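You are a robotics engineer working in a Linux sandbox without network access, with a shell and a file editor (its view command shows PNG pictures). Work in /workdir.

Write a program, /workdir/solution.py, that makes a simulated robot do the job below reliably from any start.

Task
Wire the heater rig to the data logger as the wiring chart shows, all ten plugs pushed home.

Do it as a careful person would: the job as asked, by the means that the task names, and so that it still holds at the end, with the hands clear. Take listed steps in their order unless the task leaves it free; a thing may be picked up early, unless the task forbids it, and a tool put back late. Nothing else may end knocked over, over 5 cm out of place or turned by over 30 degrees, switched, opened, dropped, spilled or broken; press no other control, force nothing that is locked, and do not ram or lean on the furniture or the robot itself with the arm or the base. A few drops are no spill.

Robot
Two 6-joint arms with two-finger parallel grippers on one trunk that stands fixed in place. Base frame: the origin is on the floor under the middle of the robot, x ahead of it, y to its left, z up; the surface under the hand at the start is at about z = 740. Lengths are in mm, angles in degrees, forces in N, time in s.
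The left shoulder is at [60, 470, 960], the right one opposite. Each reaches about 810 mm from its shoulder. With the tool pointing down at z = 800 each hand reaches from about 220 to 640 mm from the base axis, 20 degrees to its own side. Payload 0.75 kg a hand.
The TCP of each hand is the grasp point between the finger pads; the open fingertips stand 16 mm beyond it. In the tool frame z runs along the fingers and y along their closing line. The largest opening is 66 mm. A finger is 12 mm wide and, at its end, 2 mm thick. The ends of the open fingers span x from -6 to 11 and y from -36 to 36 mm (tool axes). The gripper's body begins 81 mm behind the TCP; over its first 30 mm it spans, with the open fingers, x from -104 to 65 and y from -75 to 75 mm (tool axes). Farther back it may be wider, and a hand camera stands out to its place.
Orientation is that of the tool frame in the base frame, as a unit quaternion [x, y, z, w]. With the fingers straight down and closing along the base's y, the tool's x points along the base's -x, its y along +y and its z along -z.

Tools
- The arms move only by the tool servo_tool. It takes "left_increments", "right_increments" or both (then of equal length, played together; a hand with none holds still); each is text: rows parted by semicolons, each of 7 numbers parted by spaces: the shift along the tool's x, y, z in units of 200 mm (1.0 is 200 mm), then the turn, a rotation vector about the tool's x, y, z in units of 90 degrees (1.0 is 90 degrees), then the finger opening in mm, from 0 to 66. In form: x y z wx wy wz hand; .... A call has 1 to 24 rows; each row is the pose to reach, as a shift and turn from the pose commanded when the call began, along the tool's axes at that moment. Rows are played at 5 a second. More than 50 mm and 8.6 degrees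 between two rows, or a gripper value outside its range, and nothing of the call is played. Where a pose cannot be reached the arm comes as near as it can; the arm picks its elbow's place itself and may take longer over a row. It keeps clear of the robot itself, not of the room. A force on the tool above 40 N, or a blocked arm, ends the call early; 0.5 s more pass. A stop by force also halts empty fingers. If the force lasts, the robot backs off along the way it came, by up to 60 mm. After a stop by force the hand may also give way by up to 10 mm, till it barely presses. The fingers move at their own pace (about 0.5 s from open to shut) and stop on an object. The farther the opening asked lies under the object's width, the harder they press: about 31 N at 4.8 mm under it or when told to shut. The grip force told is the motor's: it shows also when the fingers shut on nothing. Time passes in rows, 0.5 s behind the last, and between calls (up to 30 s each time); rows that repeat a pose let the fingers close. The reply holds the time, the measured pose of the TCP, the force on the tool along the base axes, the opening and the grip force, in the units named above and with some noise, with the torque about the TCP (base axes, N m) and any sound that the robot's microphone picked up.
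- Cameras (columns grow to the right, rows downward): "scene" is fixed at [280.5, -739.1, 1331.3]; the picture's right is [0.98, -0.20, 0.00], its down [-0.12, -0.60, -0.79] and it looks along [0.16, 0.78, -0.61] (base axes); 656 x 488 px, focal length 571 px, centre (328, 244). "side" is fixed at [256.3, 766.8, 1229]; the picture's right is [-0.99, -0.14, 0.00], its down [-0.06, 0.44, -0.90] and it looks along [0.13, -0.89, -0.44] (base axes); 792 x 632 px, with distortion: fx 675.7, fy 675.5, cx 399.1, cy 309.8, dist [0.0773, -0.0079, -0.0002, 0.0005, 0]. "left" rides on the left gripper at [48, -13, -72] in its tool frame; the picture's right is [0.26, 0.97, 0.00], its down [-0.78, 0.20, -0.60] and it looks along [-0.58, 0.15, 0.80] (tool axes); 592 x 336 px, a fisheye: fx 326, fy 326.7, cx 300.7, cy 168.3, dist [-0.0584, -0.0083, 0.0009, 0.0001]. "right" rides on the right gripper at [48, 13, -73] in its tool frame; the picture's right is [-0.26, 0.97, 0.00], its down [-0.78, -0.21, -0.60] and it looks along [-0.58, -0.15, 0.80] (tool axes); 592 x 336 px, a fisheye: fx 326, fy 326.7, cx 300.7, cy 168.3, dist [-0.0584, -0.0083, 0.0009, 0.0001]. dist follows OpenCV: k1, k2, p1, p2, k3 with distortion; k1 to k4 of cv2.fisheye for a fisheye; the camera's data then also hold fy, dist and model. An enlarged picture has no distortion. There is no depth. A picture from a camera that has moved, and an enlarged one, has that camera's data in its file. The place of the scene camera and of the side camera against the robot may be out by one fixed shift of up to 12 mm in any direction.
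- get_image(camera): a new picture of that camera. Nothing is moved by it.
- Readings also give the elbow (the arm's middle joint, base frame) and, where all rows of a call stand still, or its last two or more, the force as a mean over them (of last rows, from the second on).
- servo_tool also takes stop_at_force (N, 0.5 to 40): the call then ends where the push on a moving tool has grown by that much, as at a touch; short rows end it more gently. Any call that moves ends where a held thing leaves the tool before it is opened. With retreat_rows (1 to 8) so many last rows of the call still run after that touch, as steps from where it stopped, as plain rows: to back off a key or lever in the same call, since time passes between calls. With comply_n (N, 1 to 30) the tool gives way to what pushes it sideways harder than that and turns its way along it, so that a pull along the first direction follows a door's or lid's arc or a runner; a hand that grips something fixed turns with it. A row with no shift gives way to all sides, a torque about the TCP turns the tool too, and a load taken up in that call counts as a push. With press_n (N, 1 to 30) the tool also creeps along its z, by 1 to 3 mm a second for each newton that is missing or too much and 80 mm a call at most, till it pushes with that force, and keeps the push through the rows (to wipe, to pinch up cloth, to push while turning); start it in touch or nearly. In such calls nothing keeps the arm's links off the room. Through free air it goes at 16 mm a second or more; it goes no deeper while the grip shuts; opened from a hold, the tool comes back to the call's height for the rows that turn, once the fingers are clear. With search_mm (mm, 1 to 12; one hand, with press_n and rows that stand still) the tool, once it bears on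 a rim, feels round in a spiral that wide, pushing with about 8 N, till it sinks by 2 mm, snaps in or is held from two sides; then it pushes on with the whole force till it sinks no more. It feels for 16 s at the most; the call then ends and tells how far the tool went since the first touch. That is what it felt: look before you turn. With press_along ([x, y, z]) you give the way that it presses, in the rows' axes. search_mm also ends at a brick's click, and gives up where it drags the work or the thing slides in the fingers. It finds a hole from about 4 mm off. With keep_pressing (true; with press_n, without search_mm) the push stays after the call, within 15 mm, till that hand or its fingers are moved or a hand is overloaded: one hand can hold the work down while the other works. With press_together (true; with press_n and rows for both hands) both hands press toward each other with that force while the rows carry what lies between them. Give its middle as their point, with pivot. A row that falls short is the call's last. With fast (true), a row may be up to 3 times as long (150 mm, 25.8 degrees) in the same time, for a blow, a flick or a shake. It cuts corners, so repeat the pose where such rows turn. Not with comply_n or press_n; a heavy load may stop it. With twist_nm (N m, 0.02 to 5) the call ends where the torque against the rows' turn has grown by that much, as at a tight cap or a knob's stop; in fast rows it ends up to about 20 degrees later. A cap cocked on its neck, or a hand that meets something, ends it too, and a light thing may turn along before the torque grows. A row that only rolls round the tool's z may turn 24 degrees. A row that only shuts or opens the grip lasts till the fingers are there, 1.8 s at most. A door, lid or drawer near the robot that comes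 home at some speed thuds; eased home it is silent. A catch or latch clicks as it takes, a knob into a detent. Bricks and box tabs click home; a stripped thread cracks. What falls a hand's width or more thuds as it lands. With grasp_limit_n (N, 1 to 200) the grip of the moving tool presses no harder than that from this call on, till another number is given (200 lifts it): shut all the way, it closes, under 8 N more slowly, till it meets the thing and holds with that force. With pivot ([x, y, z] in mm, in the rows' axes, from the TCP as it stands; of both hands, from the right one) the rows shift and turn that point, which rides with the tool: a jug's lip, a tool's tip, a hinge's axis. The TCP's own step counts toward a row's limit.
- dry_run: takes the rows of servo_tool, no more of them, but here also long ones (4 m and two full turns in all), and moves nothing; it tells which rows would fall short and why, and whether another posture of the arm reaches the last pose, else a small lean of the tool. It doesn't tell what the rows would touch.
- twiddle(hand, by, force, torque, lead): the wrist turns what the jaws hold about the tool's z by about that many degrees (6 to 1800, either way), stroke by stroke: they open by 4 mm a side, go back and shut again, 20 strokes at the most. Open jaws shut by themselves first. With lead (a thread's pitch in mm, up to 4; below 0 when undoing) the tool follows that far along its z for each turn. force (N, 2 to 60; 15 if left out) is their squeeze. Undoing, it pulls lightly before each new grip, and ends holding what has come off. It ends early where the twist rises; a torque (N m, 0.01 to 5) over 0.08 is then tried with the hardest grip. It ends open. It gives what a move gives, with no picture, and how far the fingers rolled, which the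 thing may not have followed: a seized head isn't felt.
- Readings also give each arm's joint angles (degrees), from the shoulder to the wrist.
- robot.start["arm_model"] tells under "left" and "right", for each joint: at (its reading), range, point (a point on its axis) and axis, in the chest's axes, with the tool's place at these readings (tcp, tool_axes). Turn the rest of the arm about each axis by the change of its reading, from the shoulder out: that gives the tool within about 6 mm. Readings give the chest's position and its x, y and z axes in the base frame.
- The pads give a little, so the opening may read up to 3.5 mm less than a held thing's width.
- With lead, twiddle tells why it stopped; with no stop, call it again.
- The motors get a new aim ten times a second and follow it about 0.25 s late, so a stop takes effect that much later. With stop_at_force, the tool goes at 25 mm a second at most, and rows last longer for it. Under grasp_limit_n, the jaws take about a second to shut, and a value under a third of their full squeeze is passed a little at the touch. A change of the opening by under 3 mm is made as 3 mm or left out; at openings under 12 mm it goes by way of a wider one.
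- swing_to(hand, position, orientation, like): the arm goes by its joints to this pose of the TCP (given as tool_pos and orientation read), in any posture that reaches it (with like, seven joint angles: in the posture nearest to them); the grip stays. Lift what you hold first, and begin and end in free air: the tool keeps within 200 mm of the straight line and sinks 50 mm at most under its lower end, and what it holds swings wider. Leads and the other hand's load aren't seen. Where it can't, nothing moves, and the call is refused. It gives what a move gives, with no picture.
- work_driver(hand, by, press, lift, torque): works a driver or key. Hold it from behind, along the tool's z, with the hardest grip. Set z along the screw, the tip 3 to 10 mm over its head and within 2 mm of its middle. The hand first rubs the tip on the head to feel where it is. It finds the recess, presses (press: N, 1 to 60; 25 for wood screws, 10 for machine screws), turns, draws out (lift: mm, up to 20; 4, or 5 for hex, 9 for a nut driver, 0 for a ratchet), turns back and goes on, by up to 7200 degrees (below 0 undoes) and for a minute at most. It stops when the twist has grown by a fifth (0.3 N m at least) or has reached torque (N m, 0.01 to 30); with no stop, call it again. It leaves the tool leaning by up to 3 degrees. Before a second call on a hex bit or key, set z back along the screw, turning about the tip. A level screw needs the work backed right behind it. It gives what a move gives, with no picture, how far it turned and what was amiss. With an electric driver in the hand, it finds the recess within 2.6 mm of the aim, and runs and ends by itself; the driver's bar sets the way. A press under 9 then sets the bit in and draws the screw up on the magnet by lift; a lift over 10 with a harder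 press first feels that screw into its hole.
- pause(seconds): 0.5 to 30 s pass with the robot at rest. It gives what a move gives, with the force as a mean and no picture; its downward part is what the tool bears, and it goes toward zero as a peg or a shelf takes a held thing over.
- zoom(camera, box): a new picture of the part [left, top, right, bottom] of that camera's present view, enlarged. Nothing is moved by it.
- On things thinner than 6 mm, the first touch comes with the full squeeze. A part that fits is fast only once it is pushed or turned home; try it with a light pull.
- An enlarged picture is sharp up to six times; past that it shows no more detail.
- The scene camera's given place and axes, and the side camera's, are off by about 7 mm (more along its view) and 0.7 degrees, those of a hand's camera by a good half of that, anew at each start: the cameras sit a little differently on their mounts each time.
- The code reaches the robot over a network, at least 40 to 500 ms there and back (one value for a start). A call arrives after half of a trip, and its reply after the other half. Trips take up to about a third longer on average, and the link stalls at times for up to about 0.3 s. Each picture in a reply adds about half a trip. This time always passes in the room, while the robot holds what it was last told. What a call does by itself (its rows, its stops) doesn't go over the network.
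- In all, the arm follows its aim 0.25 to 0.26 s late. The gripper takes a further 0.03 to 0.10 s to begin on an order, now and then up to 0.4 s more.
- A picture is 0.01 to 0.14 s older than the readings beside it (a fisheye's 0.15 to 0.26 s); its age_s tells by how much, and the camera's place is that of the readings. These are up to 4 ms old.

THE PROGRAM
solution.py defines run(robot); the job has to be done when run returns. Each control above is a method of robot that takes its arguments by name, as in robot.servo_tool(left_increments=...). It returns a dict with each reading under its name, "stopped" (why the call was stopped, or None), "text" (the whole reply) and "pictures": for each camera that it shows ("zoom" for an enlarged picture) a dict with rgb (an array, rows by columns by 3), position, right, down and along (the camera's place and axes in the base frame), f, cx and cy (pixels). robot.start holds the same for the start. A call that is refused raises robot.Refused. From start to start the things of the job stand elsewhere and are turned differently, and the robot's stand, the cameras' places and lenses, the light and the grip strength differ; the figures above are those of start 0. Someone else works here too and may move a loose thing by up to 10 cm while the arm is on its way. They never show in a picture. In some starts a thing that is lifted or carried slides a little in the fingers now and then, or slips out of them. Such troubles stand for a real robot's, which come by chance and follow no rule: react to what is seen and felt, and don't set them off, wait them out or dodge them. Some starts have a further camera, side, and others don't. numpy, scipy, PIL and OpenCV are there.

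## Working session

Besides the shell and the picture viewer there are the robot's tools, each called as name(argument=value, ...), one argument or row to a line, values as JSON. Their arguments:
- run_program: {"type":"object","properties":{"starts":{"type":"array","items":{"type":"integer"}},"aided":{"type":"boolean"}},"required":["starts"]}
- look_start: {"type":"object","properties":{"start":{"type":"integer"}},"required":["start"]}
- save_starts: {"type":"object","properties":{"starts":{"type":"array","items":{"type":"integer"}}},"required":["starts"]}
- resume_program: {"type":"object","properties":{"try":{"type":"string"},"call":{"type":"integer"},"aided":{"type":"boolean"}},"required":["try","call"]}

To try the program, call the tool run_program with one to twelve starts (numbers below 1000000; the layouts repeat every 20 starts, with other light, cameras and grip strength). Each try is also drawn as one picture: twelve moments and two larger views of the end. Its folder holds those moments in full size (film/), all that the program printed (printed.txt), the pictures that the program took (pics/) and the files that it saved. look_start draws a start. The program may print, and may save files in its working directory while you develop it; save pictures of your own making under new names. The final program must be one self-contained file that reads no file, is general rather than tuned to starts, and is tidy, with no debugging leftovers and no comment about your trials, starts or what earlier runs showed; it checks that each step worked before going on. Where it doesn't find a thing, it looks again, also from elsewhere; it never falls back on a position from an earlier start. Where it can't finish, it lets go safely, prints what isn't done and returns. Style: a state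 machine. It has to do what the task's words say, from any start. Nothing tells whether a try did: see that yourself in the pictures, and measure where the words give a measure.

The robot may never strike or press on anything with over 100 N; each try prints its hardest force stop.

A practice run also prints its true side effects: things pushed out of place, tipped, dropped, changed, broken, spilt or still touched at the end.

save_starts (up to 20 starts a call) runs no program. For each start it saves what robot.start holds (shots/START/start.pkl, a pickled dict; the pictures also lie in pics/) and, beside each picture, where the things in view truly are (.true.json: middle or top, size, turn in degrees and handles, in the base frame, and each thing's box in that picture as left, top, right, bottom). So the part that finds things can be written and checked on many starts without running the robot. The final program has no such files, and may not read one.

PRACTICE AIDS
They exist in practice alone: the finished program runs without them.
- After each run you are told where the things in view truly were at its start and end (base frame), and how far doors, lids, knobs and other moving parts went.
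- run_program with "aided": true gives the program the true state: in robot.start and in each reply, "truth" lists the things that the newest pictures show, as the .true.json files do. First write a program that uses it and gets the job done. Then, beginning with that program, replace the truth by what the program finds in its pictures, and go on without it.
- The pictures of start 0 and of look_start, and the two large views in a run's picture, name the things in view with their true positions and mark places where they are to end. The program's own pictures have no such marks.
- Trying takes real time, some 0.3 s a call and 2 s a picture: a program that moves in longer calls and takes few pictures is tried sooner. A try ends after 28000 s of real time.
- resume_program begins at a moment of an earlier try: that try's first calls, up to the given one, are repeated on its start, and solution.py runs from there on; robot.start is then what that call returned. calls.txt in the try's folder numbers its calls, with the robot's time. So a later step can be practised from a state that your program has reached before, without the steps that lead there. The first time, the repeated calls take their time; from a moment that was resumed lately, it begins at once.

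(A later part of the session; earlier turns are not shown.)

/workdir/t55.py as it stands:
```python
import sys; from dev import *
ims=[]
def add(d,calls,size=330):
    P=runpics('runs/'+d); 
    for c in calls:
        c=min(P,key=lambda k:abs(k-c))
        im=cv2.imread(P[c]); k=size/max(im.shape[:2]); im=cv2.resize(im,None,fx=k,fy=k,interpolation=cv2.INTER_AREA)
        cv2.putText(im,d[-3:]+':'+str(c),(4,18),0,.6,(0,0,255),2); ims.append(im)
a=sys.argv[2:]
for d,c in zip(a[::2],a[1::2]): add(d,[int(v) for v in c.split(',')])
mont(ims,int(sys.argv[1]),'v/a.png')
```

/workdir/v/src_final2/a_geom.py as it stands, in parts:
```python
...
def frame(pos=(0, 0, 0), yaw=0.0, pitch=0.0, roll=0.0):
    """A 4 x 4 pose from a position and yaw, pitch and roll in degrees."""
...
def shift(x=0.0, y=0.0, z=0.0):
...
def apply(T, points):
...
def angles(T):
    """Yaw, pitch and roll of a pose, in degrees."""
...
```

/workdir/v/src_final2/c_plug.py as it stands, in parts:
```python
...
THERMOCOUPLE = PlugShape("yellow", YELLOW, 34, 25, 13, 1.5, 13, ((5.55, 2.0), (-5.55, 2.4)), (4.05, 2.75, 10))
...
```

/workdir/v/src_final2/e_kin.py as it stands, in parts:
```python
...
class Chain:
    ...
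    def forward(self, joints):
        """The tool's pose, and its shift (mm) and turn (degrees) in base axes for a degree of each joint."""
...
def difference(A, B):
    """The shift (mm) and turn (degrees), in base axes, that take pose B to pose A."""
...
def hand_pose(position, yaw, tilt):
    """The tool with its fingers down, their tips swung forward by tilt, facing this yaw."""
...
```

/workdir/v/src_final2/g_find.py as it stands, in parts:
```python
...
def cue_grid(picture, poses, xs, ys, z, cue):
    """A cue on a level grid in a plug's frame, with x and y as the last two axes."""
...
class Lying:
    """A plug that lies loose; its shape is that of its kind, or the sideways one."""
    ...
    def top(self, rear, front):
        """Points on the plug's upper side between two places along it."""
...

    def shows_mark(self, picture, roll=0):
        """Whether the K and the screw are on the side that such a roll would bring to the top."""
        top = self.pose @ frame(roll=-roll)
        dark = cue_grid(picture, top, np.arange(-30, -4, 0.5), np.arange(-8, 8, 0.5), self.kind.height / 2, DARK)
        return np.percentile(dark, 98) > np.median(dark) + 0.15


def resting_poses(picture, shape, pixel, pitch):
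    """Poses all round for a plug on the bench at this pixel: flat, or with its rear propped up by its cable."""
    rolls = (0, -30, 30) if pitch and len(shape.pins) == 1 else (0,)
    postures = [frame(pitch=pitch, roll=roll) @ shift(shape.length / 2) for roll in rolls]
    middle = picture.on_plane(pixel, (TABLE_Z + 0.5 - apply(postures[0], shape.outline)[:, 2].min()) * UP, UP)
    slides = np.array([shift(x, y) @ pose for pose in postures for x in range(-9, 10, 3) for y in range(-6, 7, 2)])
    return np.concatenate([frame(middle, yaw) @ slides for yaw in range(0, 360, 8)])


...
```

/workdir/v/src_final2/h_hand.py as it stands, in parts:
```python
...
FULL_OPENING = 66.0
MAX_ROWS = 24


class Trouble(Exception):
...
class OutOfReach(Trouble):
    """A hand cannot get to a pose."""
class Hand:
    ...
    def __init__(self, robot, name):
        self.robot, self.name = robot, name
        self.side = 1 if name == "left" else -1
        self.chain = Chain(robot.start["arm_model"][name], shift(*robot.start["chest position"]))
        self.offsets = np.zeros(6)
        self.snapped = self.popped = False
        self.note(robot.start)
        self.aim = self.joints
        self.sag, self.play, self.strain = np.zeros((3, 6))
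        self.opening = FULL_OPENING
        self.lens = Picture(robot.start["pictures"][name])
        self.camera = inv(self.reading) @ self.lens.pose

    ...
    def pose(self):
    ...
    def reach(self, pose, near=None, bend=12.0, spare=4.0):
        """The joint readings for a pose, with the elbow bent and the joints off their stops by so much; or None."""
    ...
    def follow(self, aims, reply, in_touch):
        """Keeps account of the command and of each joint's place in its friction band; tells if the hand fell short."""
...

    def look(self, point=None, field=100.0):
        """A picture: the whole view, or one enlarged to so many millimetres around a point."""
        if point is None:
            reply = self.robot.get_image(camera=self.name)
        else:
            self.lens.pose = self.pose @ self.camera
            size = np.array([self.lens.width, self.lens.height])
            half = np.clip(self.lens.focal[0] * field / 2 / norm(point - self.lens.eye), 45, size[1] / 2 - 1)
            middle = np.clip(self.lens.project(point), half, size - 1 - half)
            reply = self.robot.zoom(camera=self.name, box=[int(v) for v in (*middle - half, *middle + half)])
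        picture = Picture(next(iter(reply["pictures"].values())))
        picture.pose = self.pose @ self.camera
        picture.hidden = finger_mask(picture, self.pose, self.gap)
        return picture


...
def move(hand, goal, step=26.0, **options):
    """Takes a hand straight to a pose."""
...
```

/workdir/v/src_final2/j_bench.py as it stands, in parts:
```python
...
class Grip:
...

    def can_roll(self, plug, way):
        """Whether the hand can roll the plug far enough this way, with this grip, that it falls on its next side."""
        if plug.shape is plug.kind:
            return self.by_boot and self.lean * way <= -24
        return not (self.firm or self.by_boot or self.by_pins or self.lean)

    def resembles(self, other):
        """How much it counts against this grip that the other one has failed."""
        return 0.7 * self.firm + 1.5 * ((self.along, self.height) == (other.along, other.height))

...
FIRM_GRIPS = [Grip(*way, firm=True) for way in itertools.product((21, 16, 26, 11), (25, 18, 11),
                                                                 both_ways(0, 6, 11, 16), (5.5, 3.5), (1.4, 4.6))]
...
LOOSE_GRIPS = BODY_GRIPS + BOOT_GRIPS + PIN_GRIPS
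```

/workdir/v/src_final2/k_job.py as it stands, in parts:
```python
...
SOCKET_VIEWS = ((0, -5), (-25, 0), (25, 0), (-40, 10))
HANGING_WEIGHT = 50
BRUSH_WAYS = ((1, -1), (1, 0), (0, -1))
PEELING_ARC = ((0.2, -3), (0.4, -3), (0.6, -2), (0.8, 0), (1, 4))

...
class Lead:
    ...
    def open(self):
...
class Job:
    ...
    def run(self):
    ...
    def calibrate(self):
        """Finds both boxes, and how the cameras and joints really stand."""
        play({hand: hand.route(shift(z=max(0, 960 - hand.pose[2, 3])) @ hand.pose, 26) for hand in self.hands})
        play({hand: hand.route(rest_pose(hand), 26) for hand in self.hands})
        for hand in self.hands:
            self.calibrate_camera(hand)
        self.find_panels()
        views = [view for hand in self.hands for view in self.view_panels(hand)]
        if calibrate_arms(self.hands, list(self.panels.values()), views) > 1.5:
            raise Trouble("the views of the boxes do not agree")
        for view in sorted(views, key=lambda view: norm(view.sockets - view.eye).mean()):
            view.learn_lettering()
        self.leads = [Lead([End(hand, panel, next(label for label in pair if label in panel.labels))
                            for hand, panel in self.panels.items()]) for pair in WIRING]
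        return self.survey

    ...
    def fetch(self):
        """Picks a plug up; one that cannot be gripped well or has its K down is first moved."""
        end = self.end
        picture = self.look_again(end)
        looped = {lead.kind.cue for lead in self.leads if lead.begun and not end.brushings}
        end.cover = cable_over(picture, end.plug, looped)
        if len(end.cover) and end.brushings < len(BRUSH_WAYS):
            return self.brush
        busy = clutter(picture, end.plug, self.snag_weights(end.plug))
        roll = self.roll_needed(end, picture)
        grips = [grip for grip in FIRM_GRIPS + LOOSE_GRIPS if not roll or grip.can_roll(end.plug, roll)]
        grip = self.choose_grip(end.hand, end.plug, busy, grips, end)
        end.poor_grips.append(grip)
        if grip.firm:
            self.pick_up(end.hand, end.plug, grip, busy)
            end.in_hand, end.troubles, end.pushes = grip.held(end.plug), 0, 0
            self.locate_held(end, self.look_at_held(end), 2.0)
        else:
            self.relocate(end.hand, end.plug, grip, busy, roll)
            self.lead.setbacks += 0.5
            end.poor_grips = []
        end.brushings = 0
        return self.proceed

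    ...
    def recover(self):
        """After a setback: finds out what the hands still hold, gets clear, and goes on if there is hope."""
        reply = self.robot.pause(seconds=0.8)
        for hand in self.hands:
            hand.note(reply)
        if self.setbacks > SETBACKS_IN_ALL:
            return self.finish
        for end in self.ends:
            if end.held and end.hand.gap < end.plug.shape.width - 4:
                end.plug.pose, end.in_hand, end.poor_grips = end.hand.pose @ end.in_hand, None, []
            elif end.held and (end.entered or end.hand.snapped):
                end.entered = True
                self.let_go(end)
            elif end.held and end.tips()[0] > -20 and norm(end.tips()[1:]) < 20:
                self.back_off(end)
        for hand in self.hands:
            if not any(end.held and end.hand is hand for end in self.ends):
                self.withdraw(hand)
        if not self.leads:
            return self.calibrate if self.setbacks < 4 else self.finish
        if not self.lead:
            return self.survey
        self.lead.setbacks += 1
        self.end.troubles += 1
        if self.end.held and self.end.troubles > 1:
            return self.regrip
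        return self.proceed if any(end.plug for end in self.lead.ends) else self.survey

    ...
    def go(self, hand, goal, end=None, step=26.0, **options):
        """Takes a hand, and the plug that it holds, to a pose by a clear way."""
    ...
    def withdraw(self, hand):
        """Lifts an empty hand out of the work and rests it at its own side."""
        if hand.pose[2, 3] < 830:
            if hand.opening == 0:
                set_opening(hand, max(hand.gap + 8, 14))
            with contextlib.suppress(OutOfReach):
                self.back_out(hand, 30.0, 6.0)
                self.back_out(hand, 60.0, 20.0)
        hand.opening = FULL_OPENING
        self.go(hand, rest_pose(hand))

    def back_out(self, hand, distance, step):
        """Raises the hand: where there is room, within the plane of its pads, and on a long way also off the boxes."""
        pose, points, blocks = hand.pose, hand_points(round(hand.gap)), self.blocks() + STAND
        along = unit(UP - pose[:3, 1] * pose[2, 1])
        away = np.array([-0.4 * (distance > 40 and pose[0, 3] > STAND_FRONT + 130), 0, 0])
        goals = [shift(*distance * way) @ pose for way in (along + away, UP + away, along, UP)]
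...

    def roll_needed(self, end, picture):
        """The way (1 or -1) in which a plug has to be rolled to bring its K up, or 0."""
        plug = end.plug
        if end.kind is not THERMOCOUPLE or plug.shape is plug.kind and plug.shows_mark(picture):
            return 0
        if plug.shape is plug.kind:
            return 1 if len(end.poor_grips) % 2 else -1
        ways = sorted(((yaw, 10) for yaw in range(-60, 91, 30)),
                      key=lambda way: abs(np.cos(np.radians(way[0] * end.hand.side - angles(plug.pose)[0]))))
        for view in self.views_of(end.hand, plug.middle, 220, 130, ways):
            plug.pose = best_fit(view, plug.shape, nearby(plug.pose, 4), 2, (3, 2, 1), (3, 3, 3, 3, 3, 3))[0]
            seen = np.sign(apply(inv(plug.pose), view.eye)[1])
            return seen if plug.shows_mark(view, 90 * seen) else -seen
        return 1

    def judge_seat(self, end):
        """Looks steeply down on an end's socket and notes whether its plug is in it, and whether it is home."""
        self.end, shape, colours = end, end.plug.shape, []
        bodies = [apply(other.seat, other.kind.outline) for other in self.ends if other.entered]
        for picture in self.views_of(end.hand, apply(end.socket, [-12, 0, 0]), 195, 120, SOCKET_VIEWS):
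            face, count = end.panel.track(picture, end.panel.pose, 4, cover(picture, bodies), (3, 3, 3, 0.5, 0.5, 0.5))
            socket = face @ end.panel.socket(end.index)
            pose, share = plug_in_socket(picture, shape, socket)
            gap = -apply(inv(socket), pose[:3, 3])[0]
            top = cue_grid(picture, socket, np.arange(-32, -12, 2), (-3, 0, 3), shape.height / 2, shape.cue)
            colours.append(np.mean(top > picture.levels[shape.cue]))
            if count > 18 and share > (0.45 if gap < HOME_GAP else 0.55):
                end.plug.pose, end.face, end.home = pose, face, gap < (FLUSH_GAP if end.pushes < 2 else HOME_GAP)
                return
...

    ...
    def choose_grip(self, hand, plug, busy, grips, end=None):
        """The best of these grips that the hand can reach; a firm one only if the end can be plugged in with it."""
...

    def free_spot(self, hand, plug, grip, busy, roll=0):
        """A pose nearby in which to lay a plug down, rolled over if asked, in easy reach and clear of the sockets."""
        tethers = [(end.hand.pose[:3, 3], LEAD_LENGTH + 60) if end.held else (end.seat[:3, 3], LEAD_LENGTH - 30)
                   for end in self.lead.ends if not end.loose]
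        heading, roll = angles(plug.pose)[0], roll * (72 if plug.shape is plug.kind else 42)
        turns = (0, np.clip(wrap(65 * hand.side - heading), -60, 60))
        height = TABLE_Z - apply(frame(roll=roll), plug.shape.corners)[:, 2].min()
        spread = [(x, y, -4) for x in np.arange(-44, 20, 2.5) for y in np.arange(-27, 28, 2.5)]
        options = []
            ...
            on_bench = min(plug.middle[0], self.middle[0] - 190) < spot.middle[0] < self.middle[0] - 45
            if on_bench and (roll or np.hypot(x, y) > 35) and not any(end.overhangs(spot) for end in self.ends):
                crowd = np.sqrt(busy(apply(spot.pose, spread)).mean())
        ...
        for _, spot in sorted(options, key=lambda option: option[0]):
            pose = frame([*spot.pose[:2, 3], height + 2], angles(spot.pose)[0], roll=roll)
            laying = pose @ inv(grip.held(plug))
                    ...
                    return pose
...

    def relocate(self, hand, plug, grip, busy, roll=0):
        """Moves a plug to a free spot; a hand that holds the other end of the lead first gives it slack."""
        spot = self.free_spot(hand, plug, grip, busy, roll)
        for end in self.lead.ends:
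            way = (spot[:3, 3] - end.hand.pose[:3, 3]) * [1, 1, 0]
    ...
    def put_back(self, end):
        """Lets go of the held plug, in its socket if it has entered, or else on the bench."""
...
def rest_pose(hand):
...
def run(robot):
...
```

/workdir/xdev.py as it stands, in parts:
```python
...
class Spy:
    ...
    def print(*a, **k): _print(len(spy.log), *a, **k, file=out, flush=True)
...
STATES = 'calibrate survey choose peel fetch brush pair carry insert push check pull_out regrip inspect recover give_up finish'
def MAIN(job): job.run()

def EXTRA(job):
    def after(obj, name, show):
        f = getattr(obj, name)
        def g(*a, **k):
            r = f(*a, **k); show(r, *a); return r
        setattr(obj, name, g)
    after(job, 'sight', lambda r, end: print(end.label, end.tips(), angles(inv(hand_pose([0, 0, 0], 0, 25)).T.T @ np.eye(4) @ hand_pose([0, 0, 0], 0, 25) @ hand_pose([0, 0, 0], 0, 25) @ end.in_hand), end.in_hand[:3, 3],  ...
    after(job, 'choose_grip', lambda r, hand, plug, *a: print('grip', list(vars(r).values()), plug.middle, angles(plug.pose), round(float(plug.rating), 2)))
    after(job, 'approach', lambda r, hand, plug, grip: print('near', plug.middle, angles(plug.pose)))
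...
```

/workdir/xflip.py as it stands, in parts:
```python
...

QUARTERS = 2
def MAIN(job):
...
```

```bash
cd /workdir && python - <<'E'
def sub(p, old, new):
    s = open(p).read(); assert s.count(old) == 1, (p, old, s.count(old)); open(p, 'w').write(s.replace(old, new))
def cut(p, a, b, new=''):
    s = open(p).read(); i = s.index(a); j = s.index(b, i); open(p, 'w').write(s[:i] + new + s[j:])
K, G, J, H = 'src/k_job.py', 'src/g_find.py', 'src/j_bench.py', 'src/h_hand.py'
cut(G, '    def shows_mark(', '\n\ndef resting_poses', '''    def right_side_up(self, picture):
        """Whether the plug lies as it has to go in: a thermocouple plug only with its K and its screw on top."""
        dark = cue_grid(picture, self.pose, np.arange(-30, -4, 0.5), np.arange(-8, 8, 0.5), self.kind.height / 2, DARK)
        marked = self.shape is self.kind and np.percentile(dark, 98) > np.median(dark) + 0.15
        return marked or self.kind is not THERMOCOUPLE
''')
cut(J, '    def can_roll(', '    def resembles(')
cut(K, '    def roll_needed(', '    def judge_seat(')
sub(K, '''        roll = self.roll_needed(end, picture)
        grips = [grip for grip in FIRM_GRIPS + LOOSE_GRIPS if not roll or grip.can_roll(end.plug, roll)]
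        grip = self.choose_grip(end.hand, end.plug, busy, grips, end)
''', '''        upright = end.plug.right_side_up(picture)
        grip = self.choose_grip(end.hand, end.plug, busy, FIRM_GRIPS + LOOSE_GRIPS if upright else LOOSE_GRIPS, end)
''')
sub(K, 'self.relocate(end.hand, end.plug, grip, busy, roll)', 'self.relocate(end.hand, end.plug, grip, busy, 0 if upright else UNTWISTING_HEIGHT)')
sub(K, '"""Picks a plug up; one that cannot be gripped well or has its K down is first moved."""',
       '"""Picks a plug up; one that cannot be gripped well or does not show its K is first lifted and laid anew."""')
sub(K, 'HANGING_WEIGHT = 50\n', 'HANGING_WEIGHT = 50\nUNTWISTING_HEIGHT = 9.0\n')
sub(K, '''    def free_spot(self, hand, plug, grip, busy, roll=0):
        """A pose nearby in which to lay a plug down, rolled over if asked, in easy reach and clear of the sockets."""''',
'''    def free_spot(self, hand, plug, grip, busy):
        """A pose nearby in which to lay a plug down, in easy reach and clear of the sockets."""''')
sub(K, '''        heading, roll = angles(plug.pose)[0], roll * (72 if plug.shape is plug.kind else 42)
''', '''        heading, height = angles(plug.pose)[0], TABLE_Z + plug.shape.height / 2 + 2
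''')
sub(K, '''        height = TABLE_Z - apply(frame(roll=roll), plug.shape.corners)[:, 2].min()
''', '')
sub(K, 'if on_bench and (roll or np.hypot(x, y) > 35) and', 'if on_bench and np.hypot(x, y) > 35 and')
sub(K, 'pose = frame([*spot.pose[:2, 3], height + 2], angles(spot.pose)[0], roll=roll)', 'pose = frame([*spot.pose[:2, 3], height], angles(spot.pose)[0])')
sub(K, '''    def relocate(self, hand, plug, grip, busy, roll=0):
        """Moves a plug to a free spot; a hand that holds the other end of the lead first gives it slack."""
        spot = self.free_spot(hand, plug, grip, busy, roll)
''', '''    def relocate(self, hand, plug, grip, busy, height=0):
        """Lets a plug go so high over a free spot; a hand that holds the other end of the lead first gives slack."""
        spot = shift(z=height) @ self.free_spot(hand, plug, grip, busy)
''')
sub(K, '''        hand.opening = FULL_OPENING
        self.go(hand, rest_pose(hand))

''', '''        hand.opening = FULL_OPENING
        try:
            self.go(hand, rest_pose(hand))
        except OutOfReach:
            self.back_out(hand, max(20.0, 960 - hand.pose[2, 3]), 20.0)
            hand.swing(rest_pose(hand))

''')
sub(H, '''        self.aim = self.joints
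        self.sag, self.play, self.strain = np.zeros((3, 6))
        self.opening = FULL_OPENING
''', '''        self.aim = self.usual = self.joints
        self.sag, self.play, self.strain = np.zeros((3, 6))
        self.opening = FULL_OPENING
''')
sub(H, '''    def look(self, point=None''', '''    def swing(self, pose):
        """Takes the hand to a pose by its joints, back into the arm's usual posture, where no straight way leads."""
        if self.pose[2, 3] < SWINGING_HEIGHT:
            raise OutOfReach(f"the {self.name} hand is too low to swing")
        aim = self.reach(pose, self.usual)
        tool, like = self.chain.forward(aim)[0], np.zeros(7)
        like[self.chain.used] = aim
        reply = self.robot.swing_to(hand=self.name, position=tool[:3, 3].tolist(), like=like.tolist(),
                                    orientation=Rotation.from_matrix(tool[:3, :3]).as_quat().tolist())
        self.aim, self.strain = aim, np.zeros(6)
        if self.follow([aim], reply, False):
            raise OutOfReach(f"the {self.name} hand did not get where it was sent")

    def look(self, point=None''')
sub(H, 'MAX_ROWS = 24\n', 'MAX_ROWS = 24\nSWINGING_HEIGHT = 900.0\n')
E
grep -n "corners" src/c_plug.py; sed -n 1,84p src/c_plug.py | grep -n "Shape(\|height" ; cat src/*.py | awk 'length>120'
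cat > xswing.py <<'E'

ARM = None
E
head -1 xflip.py >/dev/null; python - <<'E'
s=open('/workdir/xflip.py').read()
head=s[:s.index('QUARTERS')]
open('/workdir/xswing.py','w').write(head+'''
def MAIN(job):
    right = job.hands[1]
    right.usual = np.array([39.8, 4.4, 82.6, 0.1, 94.1, 39.6])
    print(right.joints, right.pose[:3, 3])
    job.withdraw(right)
    print(right.joints, right.pose[:3, 3], right.aim, right.sag, right.play)
    for goal in (hand_pose([380, -250, 900], 0, 10), rest_pose(right)):
        move(right, goal); print(difference(goal, right.pose))
''')
E
cat src/*.py xdev.py xswing.py > solution.py; sed -n 200,208p runs/031_start204/calls.txt
```

```text
14:        self.corners = self.middle + np.array([np.array(signs) * (half - chamfer * (1 - axis))
17:        planes = np.unique(np.round(ConvexHull(self.corners).equations, 5), axis=0)
18:        on_plane = np.abs(self.corners @ planes[:, :3].T + planes[:, 3]) < 1e-2
19:        self.sides = [(self.corners[i], self.corners[j], planes[on_plane[i] & on_plane[j]])
20:                      for i, j in itertools.combinations(range(len(self.corners)), 2)
36:        return np.concatenate([self.corners, self.boot_points, tips])
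8:    def __init__(self, name, cue, length, width, height, chamfer, pin_length, pins, boot):
10:        self.length, self.width, self.height, self.chamfer, self.boot = length, width, height, chamfer, boot
12:        half = np.array([length, width, height]) / 2
28:        return PlugShape(self.name, self.cue, self.length, self.height, self.width, self.chamfer,
81:THERMOCOUPLE = PlugShape("yellow", YELLOW, 34, 25, 13, 1.5, 13, ((5.55, 2.0), (-5.55, 2.4)), (4.05, 2.75, 10))
82:HEATER = PlugShape("red", RED, 34, 14, 13, 2.0, 10, ((0, 2.75),), (4.05, 2.75, 10))
83:FAN = PlugShape("blue", BLUE, 34, 14, 13, 2.0, 14, ((0, 1.75),), (4.05, 2.75, 10))
200 435.5 s servo_tool
201 440.9 s servo_tool
202 442.7 s servo_tool
203 442.8 s zoom
204 448.8 s pause
205 449.8 s servo_tool
206 451.4 s pause
207 452.4 s servo_tool
208 454.1 s pause
```

resume_program(
  try="031_start204",
  call=205,
)

```text
start 204: the program ran to its end; ended at 461 s after 6 calls; force stops 0; side effects: none; picture: runs/034_start204/film.png
truly, at the start (base frame, mm): thermocouple lead middle [324.0, 25.0, 742.0]; thermocouple plug middle [319.0, 275.0, 746.0], turned 1.0 degrees; thermocouple plug middle [328.0, -224.0, 746.0], turned -179.0 degrees; thermocouple lead middle [356.0, -104.0, 742.0]; thermocouple plug middle [373.0, 145.0, 746.0], turned -4.0 degrees; thermocouple plug middle [340.0, -353.0, 746.0], turned 176.0 degrees; thermocouple lead middle [419.0, 21.0, 742.0]; thermocouple plug middle [428.0, 269.0, 746.0], turned -10.0 degrees; thermocouple plug middle [414.0, -228.0, 746.0], turned 178.0 degrees; heater lead middle [440.0, -73.0, 742.0]; heater plug middle [438.0, 175.0, 746.0], turned 4.0 degrees; heater plug middle [443.0, -321.0, 746.0], turned -179.0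 degrees; fan lead middle [493.0, -62.0, 742.0]; fan plug middle [509.0, 187.0, 746.0], turned -3.0 degrees; fan plug middle [479.0, -312.0, 746.0], turned 177.0 degrees
truly, at the end (base frame, mm): thermocouple lead middle [324.0, 25.0, 742.0]; thermocouple plug middle [319.0, 275.0, 746.0], turned 1.0 degrees; thermocouple plug middle [328.0, -224.0, 746.0], turned -179.0 degrees; thermocouple lead middle [356.0, -104.0, 742.0]; thermocouple plug middle [373.0, 145.0, 746.0], turned -4.0 degrees; thermocouple plug middle [340.0, -353.0, 746.0], turned 176.0 degrees; thermocouple lead middle [417.0, -124.0, 742.0]; thermocouple plug middle [416.0, 126.0, 746.0], turned -4.0 degrees; thermocouple plug middle [446.0, -371.0, 746.0], turned -162.0 degrees; heater lead middle [442.0, -75.0, 742.0]; heater plug middle [439.0, 168.0, 746.0], turned 11.0 degrees; heater plug middle [443.0, -321.0, 746.0], turned -178.0 degrees; fan lead middle [493.0, -62.0, 742.0]; fan plug middle [509.0, 187.0, 746.0], turned -3.0 degrees; fan plug middle [479.0, -312.0, 746.0], turned 177.0 degrees; antistatic foam pad middle [370.0, -720.0, 810.0]
home 0 setbacks 0 real s 7
```

```bash
cd /workdir && cat runs/034_start204/trace.txt runs/034_start204/printed.txt; python lg.py 034_start204 1 12 | cut -c1-200
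```

```text
0 [   1.1   14.7  103.2 -148.8  -67.3 -103.8] [ 451.2 -367.2  919.2]
2 [ 27.   -7.1 114.9   0.1  73.2  56.9] [ 331.2 -331.4  973.9] [ 27.4  -8.1 114.7   0.   73.4  57.4] [ 0.1 -0.3  0.2  0.1  0.3  0.2] [ 0.2 -0.7 -0.3 -0.1 -0.   0.2]
3 [ 6.   2.9  8.2  1.1 -1.4  0.4]
4 [-0.   0.1 -3.  -0.5  0.5 -0.5]
home 0 setbacks 0 real s 7
1 r 6 [ 24 -15 -40] [-1  0 -1] [436.0, -367.3, 957.5] [-1  0 -3] 65.9 [   1    9  103 -150  -72 -101] 
3 r 9 [-1 95 82] [ -2  -9 -30] [374.0, -252.9, 891.8] [-4 -3  0] 65.9 [ 38   9 113  -8  52  42] 
4 r 9 [  29  -81 -101] [ 0  8 31] [330.0, -330.1, 983.0] [ 0  1 -3] 65.9 [ 27  -9 115   0  73  57] 
```

```bash
cd /workdir && python - <<'E'
def sub(p, old, new):
    s = open(p).read(); assert s.count(old) == 1, (p, old, s.count(old)); open(p, 'w').write(s.replace(old, new))
K, H = 'src/k_job.py', 'src/h_hand.py'
sub(H, '''        if self.pose[2, 3] < SWINGING_HEIGHT:
            raise OutOfReach(f"the {self.name} hand is too low to swing")
        aim = self.reach(pose, self.usual)
''', '''        aim = self.reach(pose, self.usual)
        if aim is None or self.pose[2, 3] < SWINGING_HEIGHT:
            raise OutOfReach(f"the {self.name} hand cannot swing from where it is")
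''')
sub(K, '''        for end in self.ends:
            if end.held:
                self.put_back(end)
        for hand in self.hands:
            self.withdraw(hand)
        return None
''', '''        for hand in self.hands:
            held = next((end for end in self.ends if end.held and end.hand is hand), None)
            try:
                self.put_back(held) if held else self.withdraw(hand)
            except Trouble as trouble:
                print(f"the {hand.name} hand is not clear: {trouble}")
        return None
''')
sub(K, '''                self.put_back(held) if held else self.withdraw(hand)
''', '''                if held:
                    self.put_back(held)
                else:
                    self.withdraw(hand)
''')
E
cat > xmark.py <<'E'

def MAIN(job):
    real, seen = Lying.right_side_up, set()
    def once(plug, picture):
        r = real(plug, picture); print('K', job.end.label, r)
        if plug.kind is THERMOCOUPLE and job.end.label not in seen:
            seen.add(job.end.label); return False
        return r
    Lying.right_side_up = once
    job.run()
E
cat src/*.py xdev.py xmark.py > solution.py; python -c "import solution"
```

```text
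(no output)
```

run_program(
  starts=[222,223,224,225],
)

```text
start 222: the program ran to its end; ended at 1322 s after 672 calls; force stops 0; side effects: none; picture: runs/035_start222/film.png
truly, at the start (base frame, mm): thermocouple lead middle [377.0, 117.0, 742.0]; thermocouple plug middle [430.0, 361.0, 746.0], turned -12.0 degrees; thermocouple plug middle [323.0, -127.0, 746.0], turned 168.0 degrees; thermocouple lead middle [379.0, -90.0, 743.0]; thermocouple plug middle [404.0, 157.0, 747.0], turned -14.0 degrees; thermocouple plug middle [383.0, -339.0, 746.0], turned -179.0 degrees; thermocouple lead middle [388.0, 30.0, 743.0]; thermocouple plug middle [361.0, 276.0, 746.0], turned 1.0 degrees; thermocouple plug middle [402.0, -217.0, 746.0], turned -178.0 degrees; heater lead middle [481.0, -174.0, 743.0]; heater plug middle [528.0, 68.0, 746.0], turned -11.0 degrees; heater plug middle [450.0, -419.0, 746.0], turned 173.0 degrees; fan lead middle [496.0, 28.0, 742.0]; fan plug middle [482.0, 278.0, 746.0], turned 3.0 degrees; fan plug middle [513.0, -221.0, 746.0], turned -177.0 degrees
truly, at the end (base frame, mm): thermocouple lead middle [410.0, 46.0, 757.0]; thermocouple plug middle [522.0, 120.0, 776.0], turned -90.0 degrees; thermocouple plug middle [522.0, -80.0, 776.0], turned -90.0 degrees; thermocouple lead middle [428.0, 25.0, 753.0]; thermocouple plug middle [522.0, 209.0, 776.0], turned -88.0 degrees; thermocouple plug middle [522.0, -125.0, 776.0], turned -90.0 degrees; thermocouple lead middle [423.0, -8.0, 755.0]; thermocouple plug middle [522.0, 165.0, 776.0], turned -90.0 degrees; thermocouple plug middle [522.0, -170.0, 776.0], turned -90.0 degrees; heater lead middle [421.0, -92.0, 754.0]; heater plug middle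 [521.0, 75.0, 776.0], turned -90.0 degrees; heater plug middle [521.0, -260.0, 776.0], turned -90.0 degrees; fan lead middle [431.0, -55.0, 755.0]; fan plug middle [523.0, 30.0, 776.0], turned -90.0 degrees; fan plug middle [523.0, -215.0, 776.0], turned -90.0 degrees; antistatic foam pad middle [370.0, -720.0, 810.0]
home 10 setbacks 1 real s 1578

start 223: the program ran to its end; ended at 979 s after 577 calls; force stops 0; side effects: none; picture: runs/035_start223/film.png
truly, at the start (base frame, mm): thermocouple lead middle [328.0, 15.0, 742.0]; thermocouple plug middle [320.0, 264.0, 746.0], turned 2.0 degrees; thermocouple plug middle [337.0, -234.0, 746.0], turned -178.0 degrees; thermocouple lead middle [413.0, -148.0, 742.0]; thermocouple plug middle [373.0, 98.0, 746.0], turned 12.0 degrees; thermocouple plug middle [454.0, -394.0, 746.0], turned -171.0 degrees; thermocouple lead middle [456.0, -28.0, 742.0]; thermocouple plug middle [435.0, 220.0, 746.0], turned 7.0 degrees; thermocouple plug middle [473.0, -277.0, 746.0], turned -176.0 degrees; heater lead middle [470.0, -131.0, 743.0]; heater plug middle [406.0, 107.0, 746.0], turned 21.0 degrees; heater plug middle [509.0, -376.0, 746.0], turned -172.0 degrees; fan lead middle [498.0, 59.0, 742.0]; fan plug middle [492.0, 309.0, 746.0], turned 2.0 degrees; fan plug middle [507.0, -191.0, 746.0], turned -178.0 degrees
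truly, at the end (base frame, mm): thermocouple lead middle [396.0, 21.0, 757.0]; thermocouple plug middle [522.0, 120.0, 776.0], turned -90.0 degrees; thermocouple plug middle [522.0, -80.0, 776.0], turned -90.0 degrees; thermocouple lead middle [423.0, 34.0, 755.0]; thermocouple plug middle [522.0, 210.0, 776.0], turned -90.0 degrees; thermocouple plug middle [522.0, -125.0, 776.0], turned -90.0 degrees; thermocouple lead middle [423.0, -1.0, 756.0]; thermocouple plug middle [522.0, 165.0, 776.0], turned -90.0 degrees; thermocouple plug middle [522.0, -170.0, 776.0], turned -90.0 degrees; heater lead middle [424.0, -89.0, 753.0]; heater plug middle [521.0, 75.0, 776.0], turned -90.0 degrees; heater plug middle [521.0, -260.0, 776.0], turned -90.0 degrees; fan lead middle [415.0, -76.0, 757.0]; fan plug middle [523.0, 30.0, 776.0], turned -90.0 degrees; fan plug middle [523.0, -215.0, 776.0], turned -90.0 degrees; antistatic foam pad middle [370.0, -720.0, 810.0]
home 10 setbacks 0 real s 1256

start 224: the program ran to its end; ended at 896 s after 586 calls; force stops 0; side effects: none; picture: runs/035_start224/film.png
truly, at the start (base frame, mm): thermocouple lead middle [324.0, 25.0, 742.0]; thermocouple plug middle [319.0, 275.0, 746.0], turned 1.0 degrees; thermocouple plug middle [328.0, -224.0, 746.0], turned -179.0 degrees; thermocouple lead middle [356.0, -104.0, 742.0]; thermocouple plug middle [373.0, 145.0, 746.0], turned -4.0 degrees; thermocouple plug middle [340.0, -353.0, 746.0], turned 176.0 degrees; thermocouple lead middle [419.0, 21.0, 742.0]; thermocouple plug middle [428.0, 269.0, 746.0], turned -10.0 degrees; thermocouple plug middle [414.0, -228.0, 746.0], turned 178.0 degrees; heater lead middle [440.0, -73.0, 742.0]; heater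 plug middle [438.0, 175.0, 746.0], turned 4.0 degrees; heater plug middle [443.0, -321.0, 746.0], turned -179.0 degrees; fan lead middle [493.0, -62.0, 742.0]; fan plug middle [509.0, 187.0, 746.0], turned -3.0 degrees; fan plug middle [479.0, -312.0, 746.0], turned 177.0 degrees; wiring chart middle [760.0, -78.0, 906.0], turned -91.0 degrees
truly, at the end (base frame, mm): thermocouple lead middle [396.0, 17.0, 756.0]; thermocouple plug middle [522.0, 120.0, 776.0], turned -90.0 degrees; thermocouple plug middle [522.0, -80.0, 776.0], turned -89.0 degrees; thermocouple lead middle [420.0, 43.0, 755.0]; thermocouple plug middle [522.0, 210.0, 776.0], turned -90.0 degrees; thermocouple plug middle [522.0, -125.0, 776.0], turned -90.0 degrees; thermocouple lead middle [428.0, 5.0, 752.0]; thermocouple plug middle [522.0, 165.0, 776.0], turned -90.0 degrees; thermocouple plug middle [522.0, -170.0, 776.0], turned -90.0 degrees; heater lead middle [440.0, -85.0, 753.0]; heater plug middle [521.0, 75.0, 776.0], turned -90.0 degrees; heater plug middle [521.0, -260.0, 776.0], turned -90.0 degrees; fan lead middle [432.0, -63.0, 755.0]; fan plug middle [523.0, 30.0, 776.0], turned -90.0 degrees; fan plug middle [523.0, -215.0, 776.0], turned -90.0 degrees; antistatic foam pad middle [370.0, -720.0, 810.0]
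home 10 setbacks 0 real s 1184

start 225: the program ran to its end; ended at 1746 s after 952 calls; force stops 0; side effects: none; picture: runs/035_start225/film.png
truly, at the start (base frame, mm): thermocouple lead middle [324.0, 63.0, 742.0]; thermocouple plug middle [329.0, 312.0, 746.0], turned -1.0 degrees; thermocouple plug middle [319.0, -187.0, 746.0], turned 179.0 degrees; thermocouple lead middle [357.0, -64.0, 742.0]; thermocouple plug middle [364.0, 185.0, 746.0], turned -1.0 degrees; thermocouple plug middle [353.0, -313.0, 746.0], turned 179.0 degrees; thermocouple lead middle [390.0, 21.0, 742.0]; thermocouple plug middle [382.0, 270.0, 746.0], turned 2.0 degrees; thermocouple plug middle [395.0, -228.0, 746.0], turned -178.0 degrees; heater lead middle [512.0, -109.0, 742.0]; heater plug middle [484.0, 137.0, 746.0], turned 6.0 degrees; heater plug middle [540.0, -355.0, 746.0], turned -174.0 degrees; fan lead middle [487.0, 16.0, 742.0]; fan plug middle [464.0, 265.0, 746.0], turned 5.0 degrees; fan plug middle [511.0, -233.0, 746.0], turned -175.0 degrees
truly, at the end (base frame, mm): thermocouple lead middle [420.0, -4.0, 760.0]; thermocouple plug middle [522.0, 165.0, 776.0], turned -90.0 degrees; thermocouple plug middle [522.0, -170.0, 776.0], turned -90.0 degrees; thermocouple lead middle [399.0, 9.0, 753.0]; thermocouple plug middle [522.0, 120.0, 776.0], turned -90.0 degrees; thermocouple plug middle [522.0, -80.0, 776.0], turned -90.0 degrees; thermocouple lead middle [436.0, 40.0, 752.0]; thermocouple plug middle [522.0, 210.0, 776.0], turned -90.0 degrees; thermocouple plug middle [522.0, -125.0, 776.0], turned -90.0 degrees; heater lead middle [428.0, -88.0, 752.0]; heater plug middle [521.0, 75.0, 776.0], turned -91.0 degrees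; heater plug middle [521.0, -260.0, 776.0], turned -90.0 degrees; fan lead middle [410.0, -96.0, 752.0]; fan plug middle [523.0, 30.0, 776.0], turned -90.0 degrees; fan plug middle [523.0, -215.0, 776.0], turned -90.0 degrees; antistatic foam pad middle [370.0, -720.0, 810.0]
home 10 setbacks 14 real s 2131
```

```bash
cd /workdir && for s in 222 223 224 225; do echo "--- $s"; grep -c "back_out options" runs/035_start$s/trace.txt; grep " K .*False" runs/035_start$s/trace.txt; grep -E "^[0-9]+ [a-z_]+: " runs/035_start$s/trace.txt | cut -c1-170; grep "back_out options" runs/035_start$s/trace.txt | sed 's/np.float64//g' | cut -c1-170 | head; done
```

```text
--- 222
0
340 brush: stopped in row 6 (left hand): the force on the tool changed by as much as was asked; the commanded pose now lies on the row's line, as far along as the tool go
--- 223
0
--- 224
0
--- 225
0
322 K CH 3 False
339 K CH 3 False
357 K CH 3 False
375 K CH 3 False
407 K CH 3 False
424 K CH 3 False
441 K CH 3 False
458 K CH 3 False
475 K CH 3 False
492 K CH 3 False
509 K CH 3 False
526 K CH 3 False
543 K CH 3 False
325 fetch: the yellow plug is not where it was
343 fetch: the yellow plug is not where it was
361 fetch: the yellow plug is not where it was
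378 fetch: the yellow plug is not where it was
392 fetch: the fingers closed to 26.2 mm on the yellow plug
410 fetch: the yellow plug is not where it was
427 fetch: the yellow plug is not where it was
444 fetch: the yellow plug is not where it was
461 fetch: the yellow plug is not where it was
478 fetch: the yellow plug is not where it was
495 fetch: the yellow plug is not where it was
512 fetch: the yellow plug is not where it was
529 fetch: the yellow plug is not where it was
546 fetch: the yellow plug is not where it was
```

```bash
cd /workdir && awk '$1>=270 && $1<=640' runs/035_start225/trace.txt | cut -c1-200 | grep -v "^[0-9]* \(CH\|BASE\|FIN\|AIR\|24\|HEAT\|FAN\|TACHO\)" | head -150; python t55.py 4 035_start225 296,300,304,316,322,325,339,343,388,407,543,546
```

```text
274 == fetch 595 25 FIN
276 K FIN True
276 grip [21, 25, 0, 0, 5.5, 1.4, True, False, False] [370.2 217.2 750.6] [90.7  9.8  1.5] 1.44
279 near [370.  217.  750.1] [90.7 10.9  0.1]
284 took 23.9
286 == carry 617 26 FIN
288 == insert 635 26 CH 3
290 == regrip 640 26 CH 3
298 == fetch 685 27 CH 3
308 == brush 714 34 CH 3
312 == fetch 735 34 CH 3
322 K CH 3 False
322 grip [8, 15, 0, 0, 4.0, 4.6, False, False, False] [ 427.3 -204.4  749. ] [-21.4  -0.2   2.3] 1.04
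322 spot [ 423.1 -270.6  754.5] [-21.4   0.    0. ]
325 fetch: the yellow plug is not where it was
325 == recover 768 41 CH 3
329 == fetch 775 41 CH 3
339 K CH 3 False
339 grip [8, 15, 0, 0, 4.0, 4.6, False, False, False] [ 427.  -204.3  749.1] [-21.3  -0.1   2.4] 1.04
339 spot [ 422.8 -270.5  754.5] [-21.3   0.    0. ]
343 fetch: the yellow plug is not where it was
343 == recover 813 49 CH 3
347 == fetch 824 49 CH 3
357 K CH 3 False
357 grip [17, 15, 0, 0, 4.0, 4.6, False, False, False] [ 427.  -203.5  749. ] [-22.5  -0.5   2.3] 1.04
357 spot [ 412.8 -270.   754.5] [-22.5   0.    0. ]
361 fetch: the yellow plug is not where it was
361 == recover 865 55 CH 3
365 == fetch 875 56 CH 3
375 K CH 3 False
375 grip [8, 15, 0, 0, 4.0, 0.5, False, False, False] [ 427.7 -201.9  749.3] [-23.3  -0.9   2.5] 1.02
375 spot [ 413.3 -268.7  754.5] [-23.3   0.    0. ]
378 fetch: the yellow plug is not where it was
378 == recover 912 62 CH 3
382 == fetch 920 62 CH 3
384 K CH 3 True
384 grip [16, 25, 0, 0, 5.5, 4.6, True, False, False] [ 426.4 -206.2  748. ] [-21.4   1.3   4.3] 0.92
389 near [ 425.3 -205.8  755.5] [-21.3 -20.   22.1]
392 fetch: the fingers closed to 26.2 mm on the yellow plug
392 == recover 943 64 CH 3
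397 == fetch 952 64 CH 3
407 K CH 3 False
407 grip [17, 15, 0, 0, 4.0, 4.6, False, False, False] [ 428.  -201.2  749.2] [-23.2  -0.5   2.4] 1.04
407 spot [ 413.6 -267.9  754.5] [-23.2   0.    0. ]
410 fetch: the yellow plug is not where it was
410 == recover 984 71 CH 3
414 == fetch 991 71 CH 3
424 K CH 3 False
424 grip [17, 15, 0, 0, 4.0, 0.5, False, False, False] [ 427.7 -201.6  749.3] [-23.   -0.7   2.5] 1.04
424 spot [ 413.4 -268.2  754.5] [-23.   0.   0.]
427 fetch: the yellow plug is not where it was
427 == recover 1022 78 CH 3
431 == fetch 1028 78 CH 3
441 K CH 3 False
441 grip [8, 15, 0, 0, 4.0, 4.6, False, False, False] [ 427.6 -201.3  749. ] [-23.2  -0.5   2.4] 1.03
441 spot [ 413.2 -268.   754.5] [-23.2   0.    0. ]
444 fetch: the yellow plug is not where it was
444 == recover 1057 84 CH 3
448 == fetch 1064 84 CH 3
458 K CH 3 False
458 grip [8, 15, 0, 0, 4.0, 0.5, False, False, False] [ 427.7 -201.2  749.2] [-23.3  -0.5   2.3] 1.04
458 spot [ 413.3 -268.   754.5] [-23.3   0.    0. ]
461 fetch: the yellow plug is not where it was
461 == recover 1095 90 CH 3
465 == fetch 1102 90 CH 3
475 K CH 3 False
475 grip [17, 15, 0, 0, 4.0, 4.6, False, False, False] [ 427.5 -201.4  749.1] [-23.1  -0.6   2.4] 1.04
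475 spot [ 413.1 -268.   754.5] [-23.1   0.    0. ]
478 fetch: the yellow plug is not where it was
478 == recover 1132 96 CH 3
482 == fetch 1138 96 CH 3
492 K CH 3 False
492 grip [8, 15, 0, 0, 4.0, 4.6, False, False, False] [ 427.6 -201.3  748.9] [-23.1  -0.2   2.4] 1.04
492 spot [ 413.3 -267.9  754.5] [-23.1   0.    0. ]
495 fetch: the yellow plug is not where it was
495 == recover 1167 102 CH 3
499 == fetch 1174 103 CH 3
509 K CH 3 False
509 grip [17, 15, 0, 0, 4.0, 0.5, False, False, False] [ 427.8 -201.1  749. ] [-23.1  -0.5   2.5] 1.03
509 spot [ 413.4 -267.8  754.5] [-23.1   0.    0. ]
512 fetch: the yellow plug is not where it was
512 == recover 1202 108 CH 3
516 == fetch 1208 108 CH 3
526 K CH 3 False
526 grip [8, 15, 0, 0, 4.0, 0.5, False, False, False] [ 427.9 -201.3  749. ] [-23.2  -0.4   2.4] 1.04
526 spot [ 413.5 -268.   754.5] [-23.2   0.    0. ]
529 fetch: the yellow plug is not where it was
529 == recover 1236 114 CH 3
533 == fetch 1243 114 CH 3
543 K CH 3 False
543 grip [27, 15, 0, 0, 4.0, 4.6, False, False, False] [ 427.9 -201.1  748.8] [-23.2  -0.5   2.5] 1.04
543 spot [ 413.5 -267.8  754.5] [-23.2   0.    0. ]
546 fetch: the yellow plug is not where it was
546 == recover 1270 120 CH 3
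550 == give_up 1277 120 CH 3
556 == survey 1295 120 CH 3
562   loose [('y', 416, 221, 750, -2, 1.45), ('y', 329, 309, 746, 89, 1.41), ('y', 361, 168, 748, 67, 1.3)]
562   loose [('y', 348, -315, 745, -92, 1.42), ('y', 316, -188, 747, -91, 1.34), ('y', 425, -207, 752, -16, 1.15)]
562 == choose 1308 123 CH 3
562 connecting BASE to CH 2
562 == fetch 1308 123 BASE
564 K BASE True
564 grip [17, 15, 0, 0, 4.0, 0.5, False, False, False] [417.4 221.4 751.5] [-2.5  4.3 -1.3] 1.45
564 spot [414.4 250.6 748.5] [-2.5  0.   0. ]
567 near [416.5 221.3 750.1] [-2.5  8.8 -2.6]
570 took 23.9
576 == fetch 1341 124 BASE
578 K BASE True
578 grip [21, 25, 0, 0, 5.5, 1.4, True, False, False] [397.2 251.3 751. ] [10.4  1.2  0.8] 1.02
581 near [396.3 251.3 749.3] [ 11.    0.1 -10.4]
584 took 24.3
586 == pair 1360 127 CH 2
597 == fetch 1403 130 CH 2
599 == brush 1408 131 CH 2
603 == fetch 1420 131 CH 2
605 K CH 2 True
605 grip [17, 15, 10, 180, 4.0, 4.6, False, False, False] [ 403.4 -134.7  752.4] [-28.2  -7.4  14.9] 1.34
605 spot [ 458.2 -142.6  748.5] [-28.2   0.    0. ]
609 near [ 403.2 -134.3  753.3] [-28.5 -12.2  15.3]
613 took 24.3
619 == fetch 1460 132 CH 2
622 == brush 1470 132 CH 2
627 == fetch 1481 132 CH 2
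629 K CH 2 True
629 grip [16, 25, 0, 0, 5.5, 1.4, True, False, False] [ 436.2 -132.8  750.1] [-20.8   3.4  -1. ] 1.44
632 near [ 436.1 -130.9  748.1] [-20.7   6.   -0. ]
636 took 23.9
638 == carry 1502 134 CH 2
640 == insert 1513 134 BASE
```

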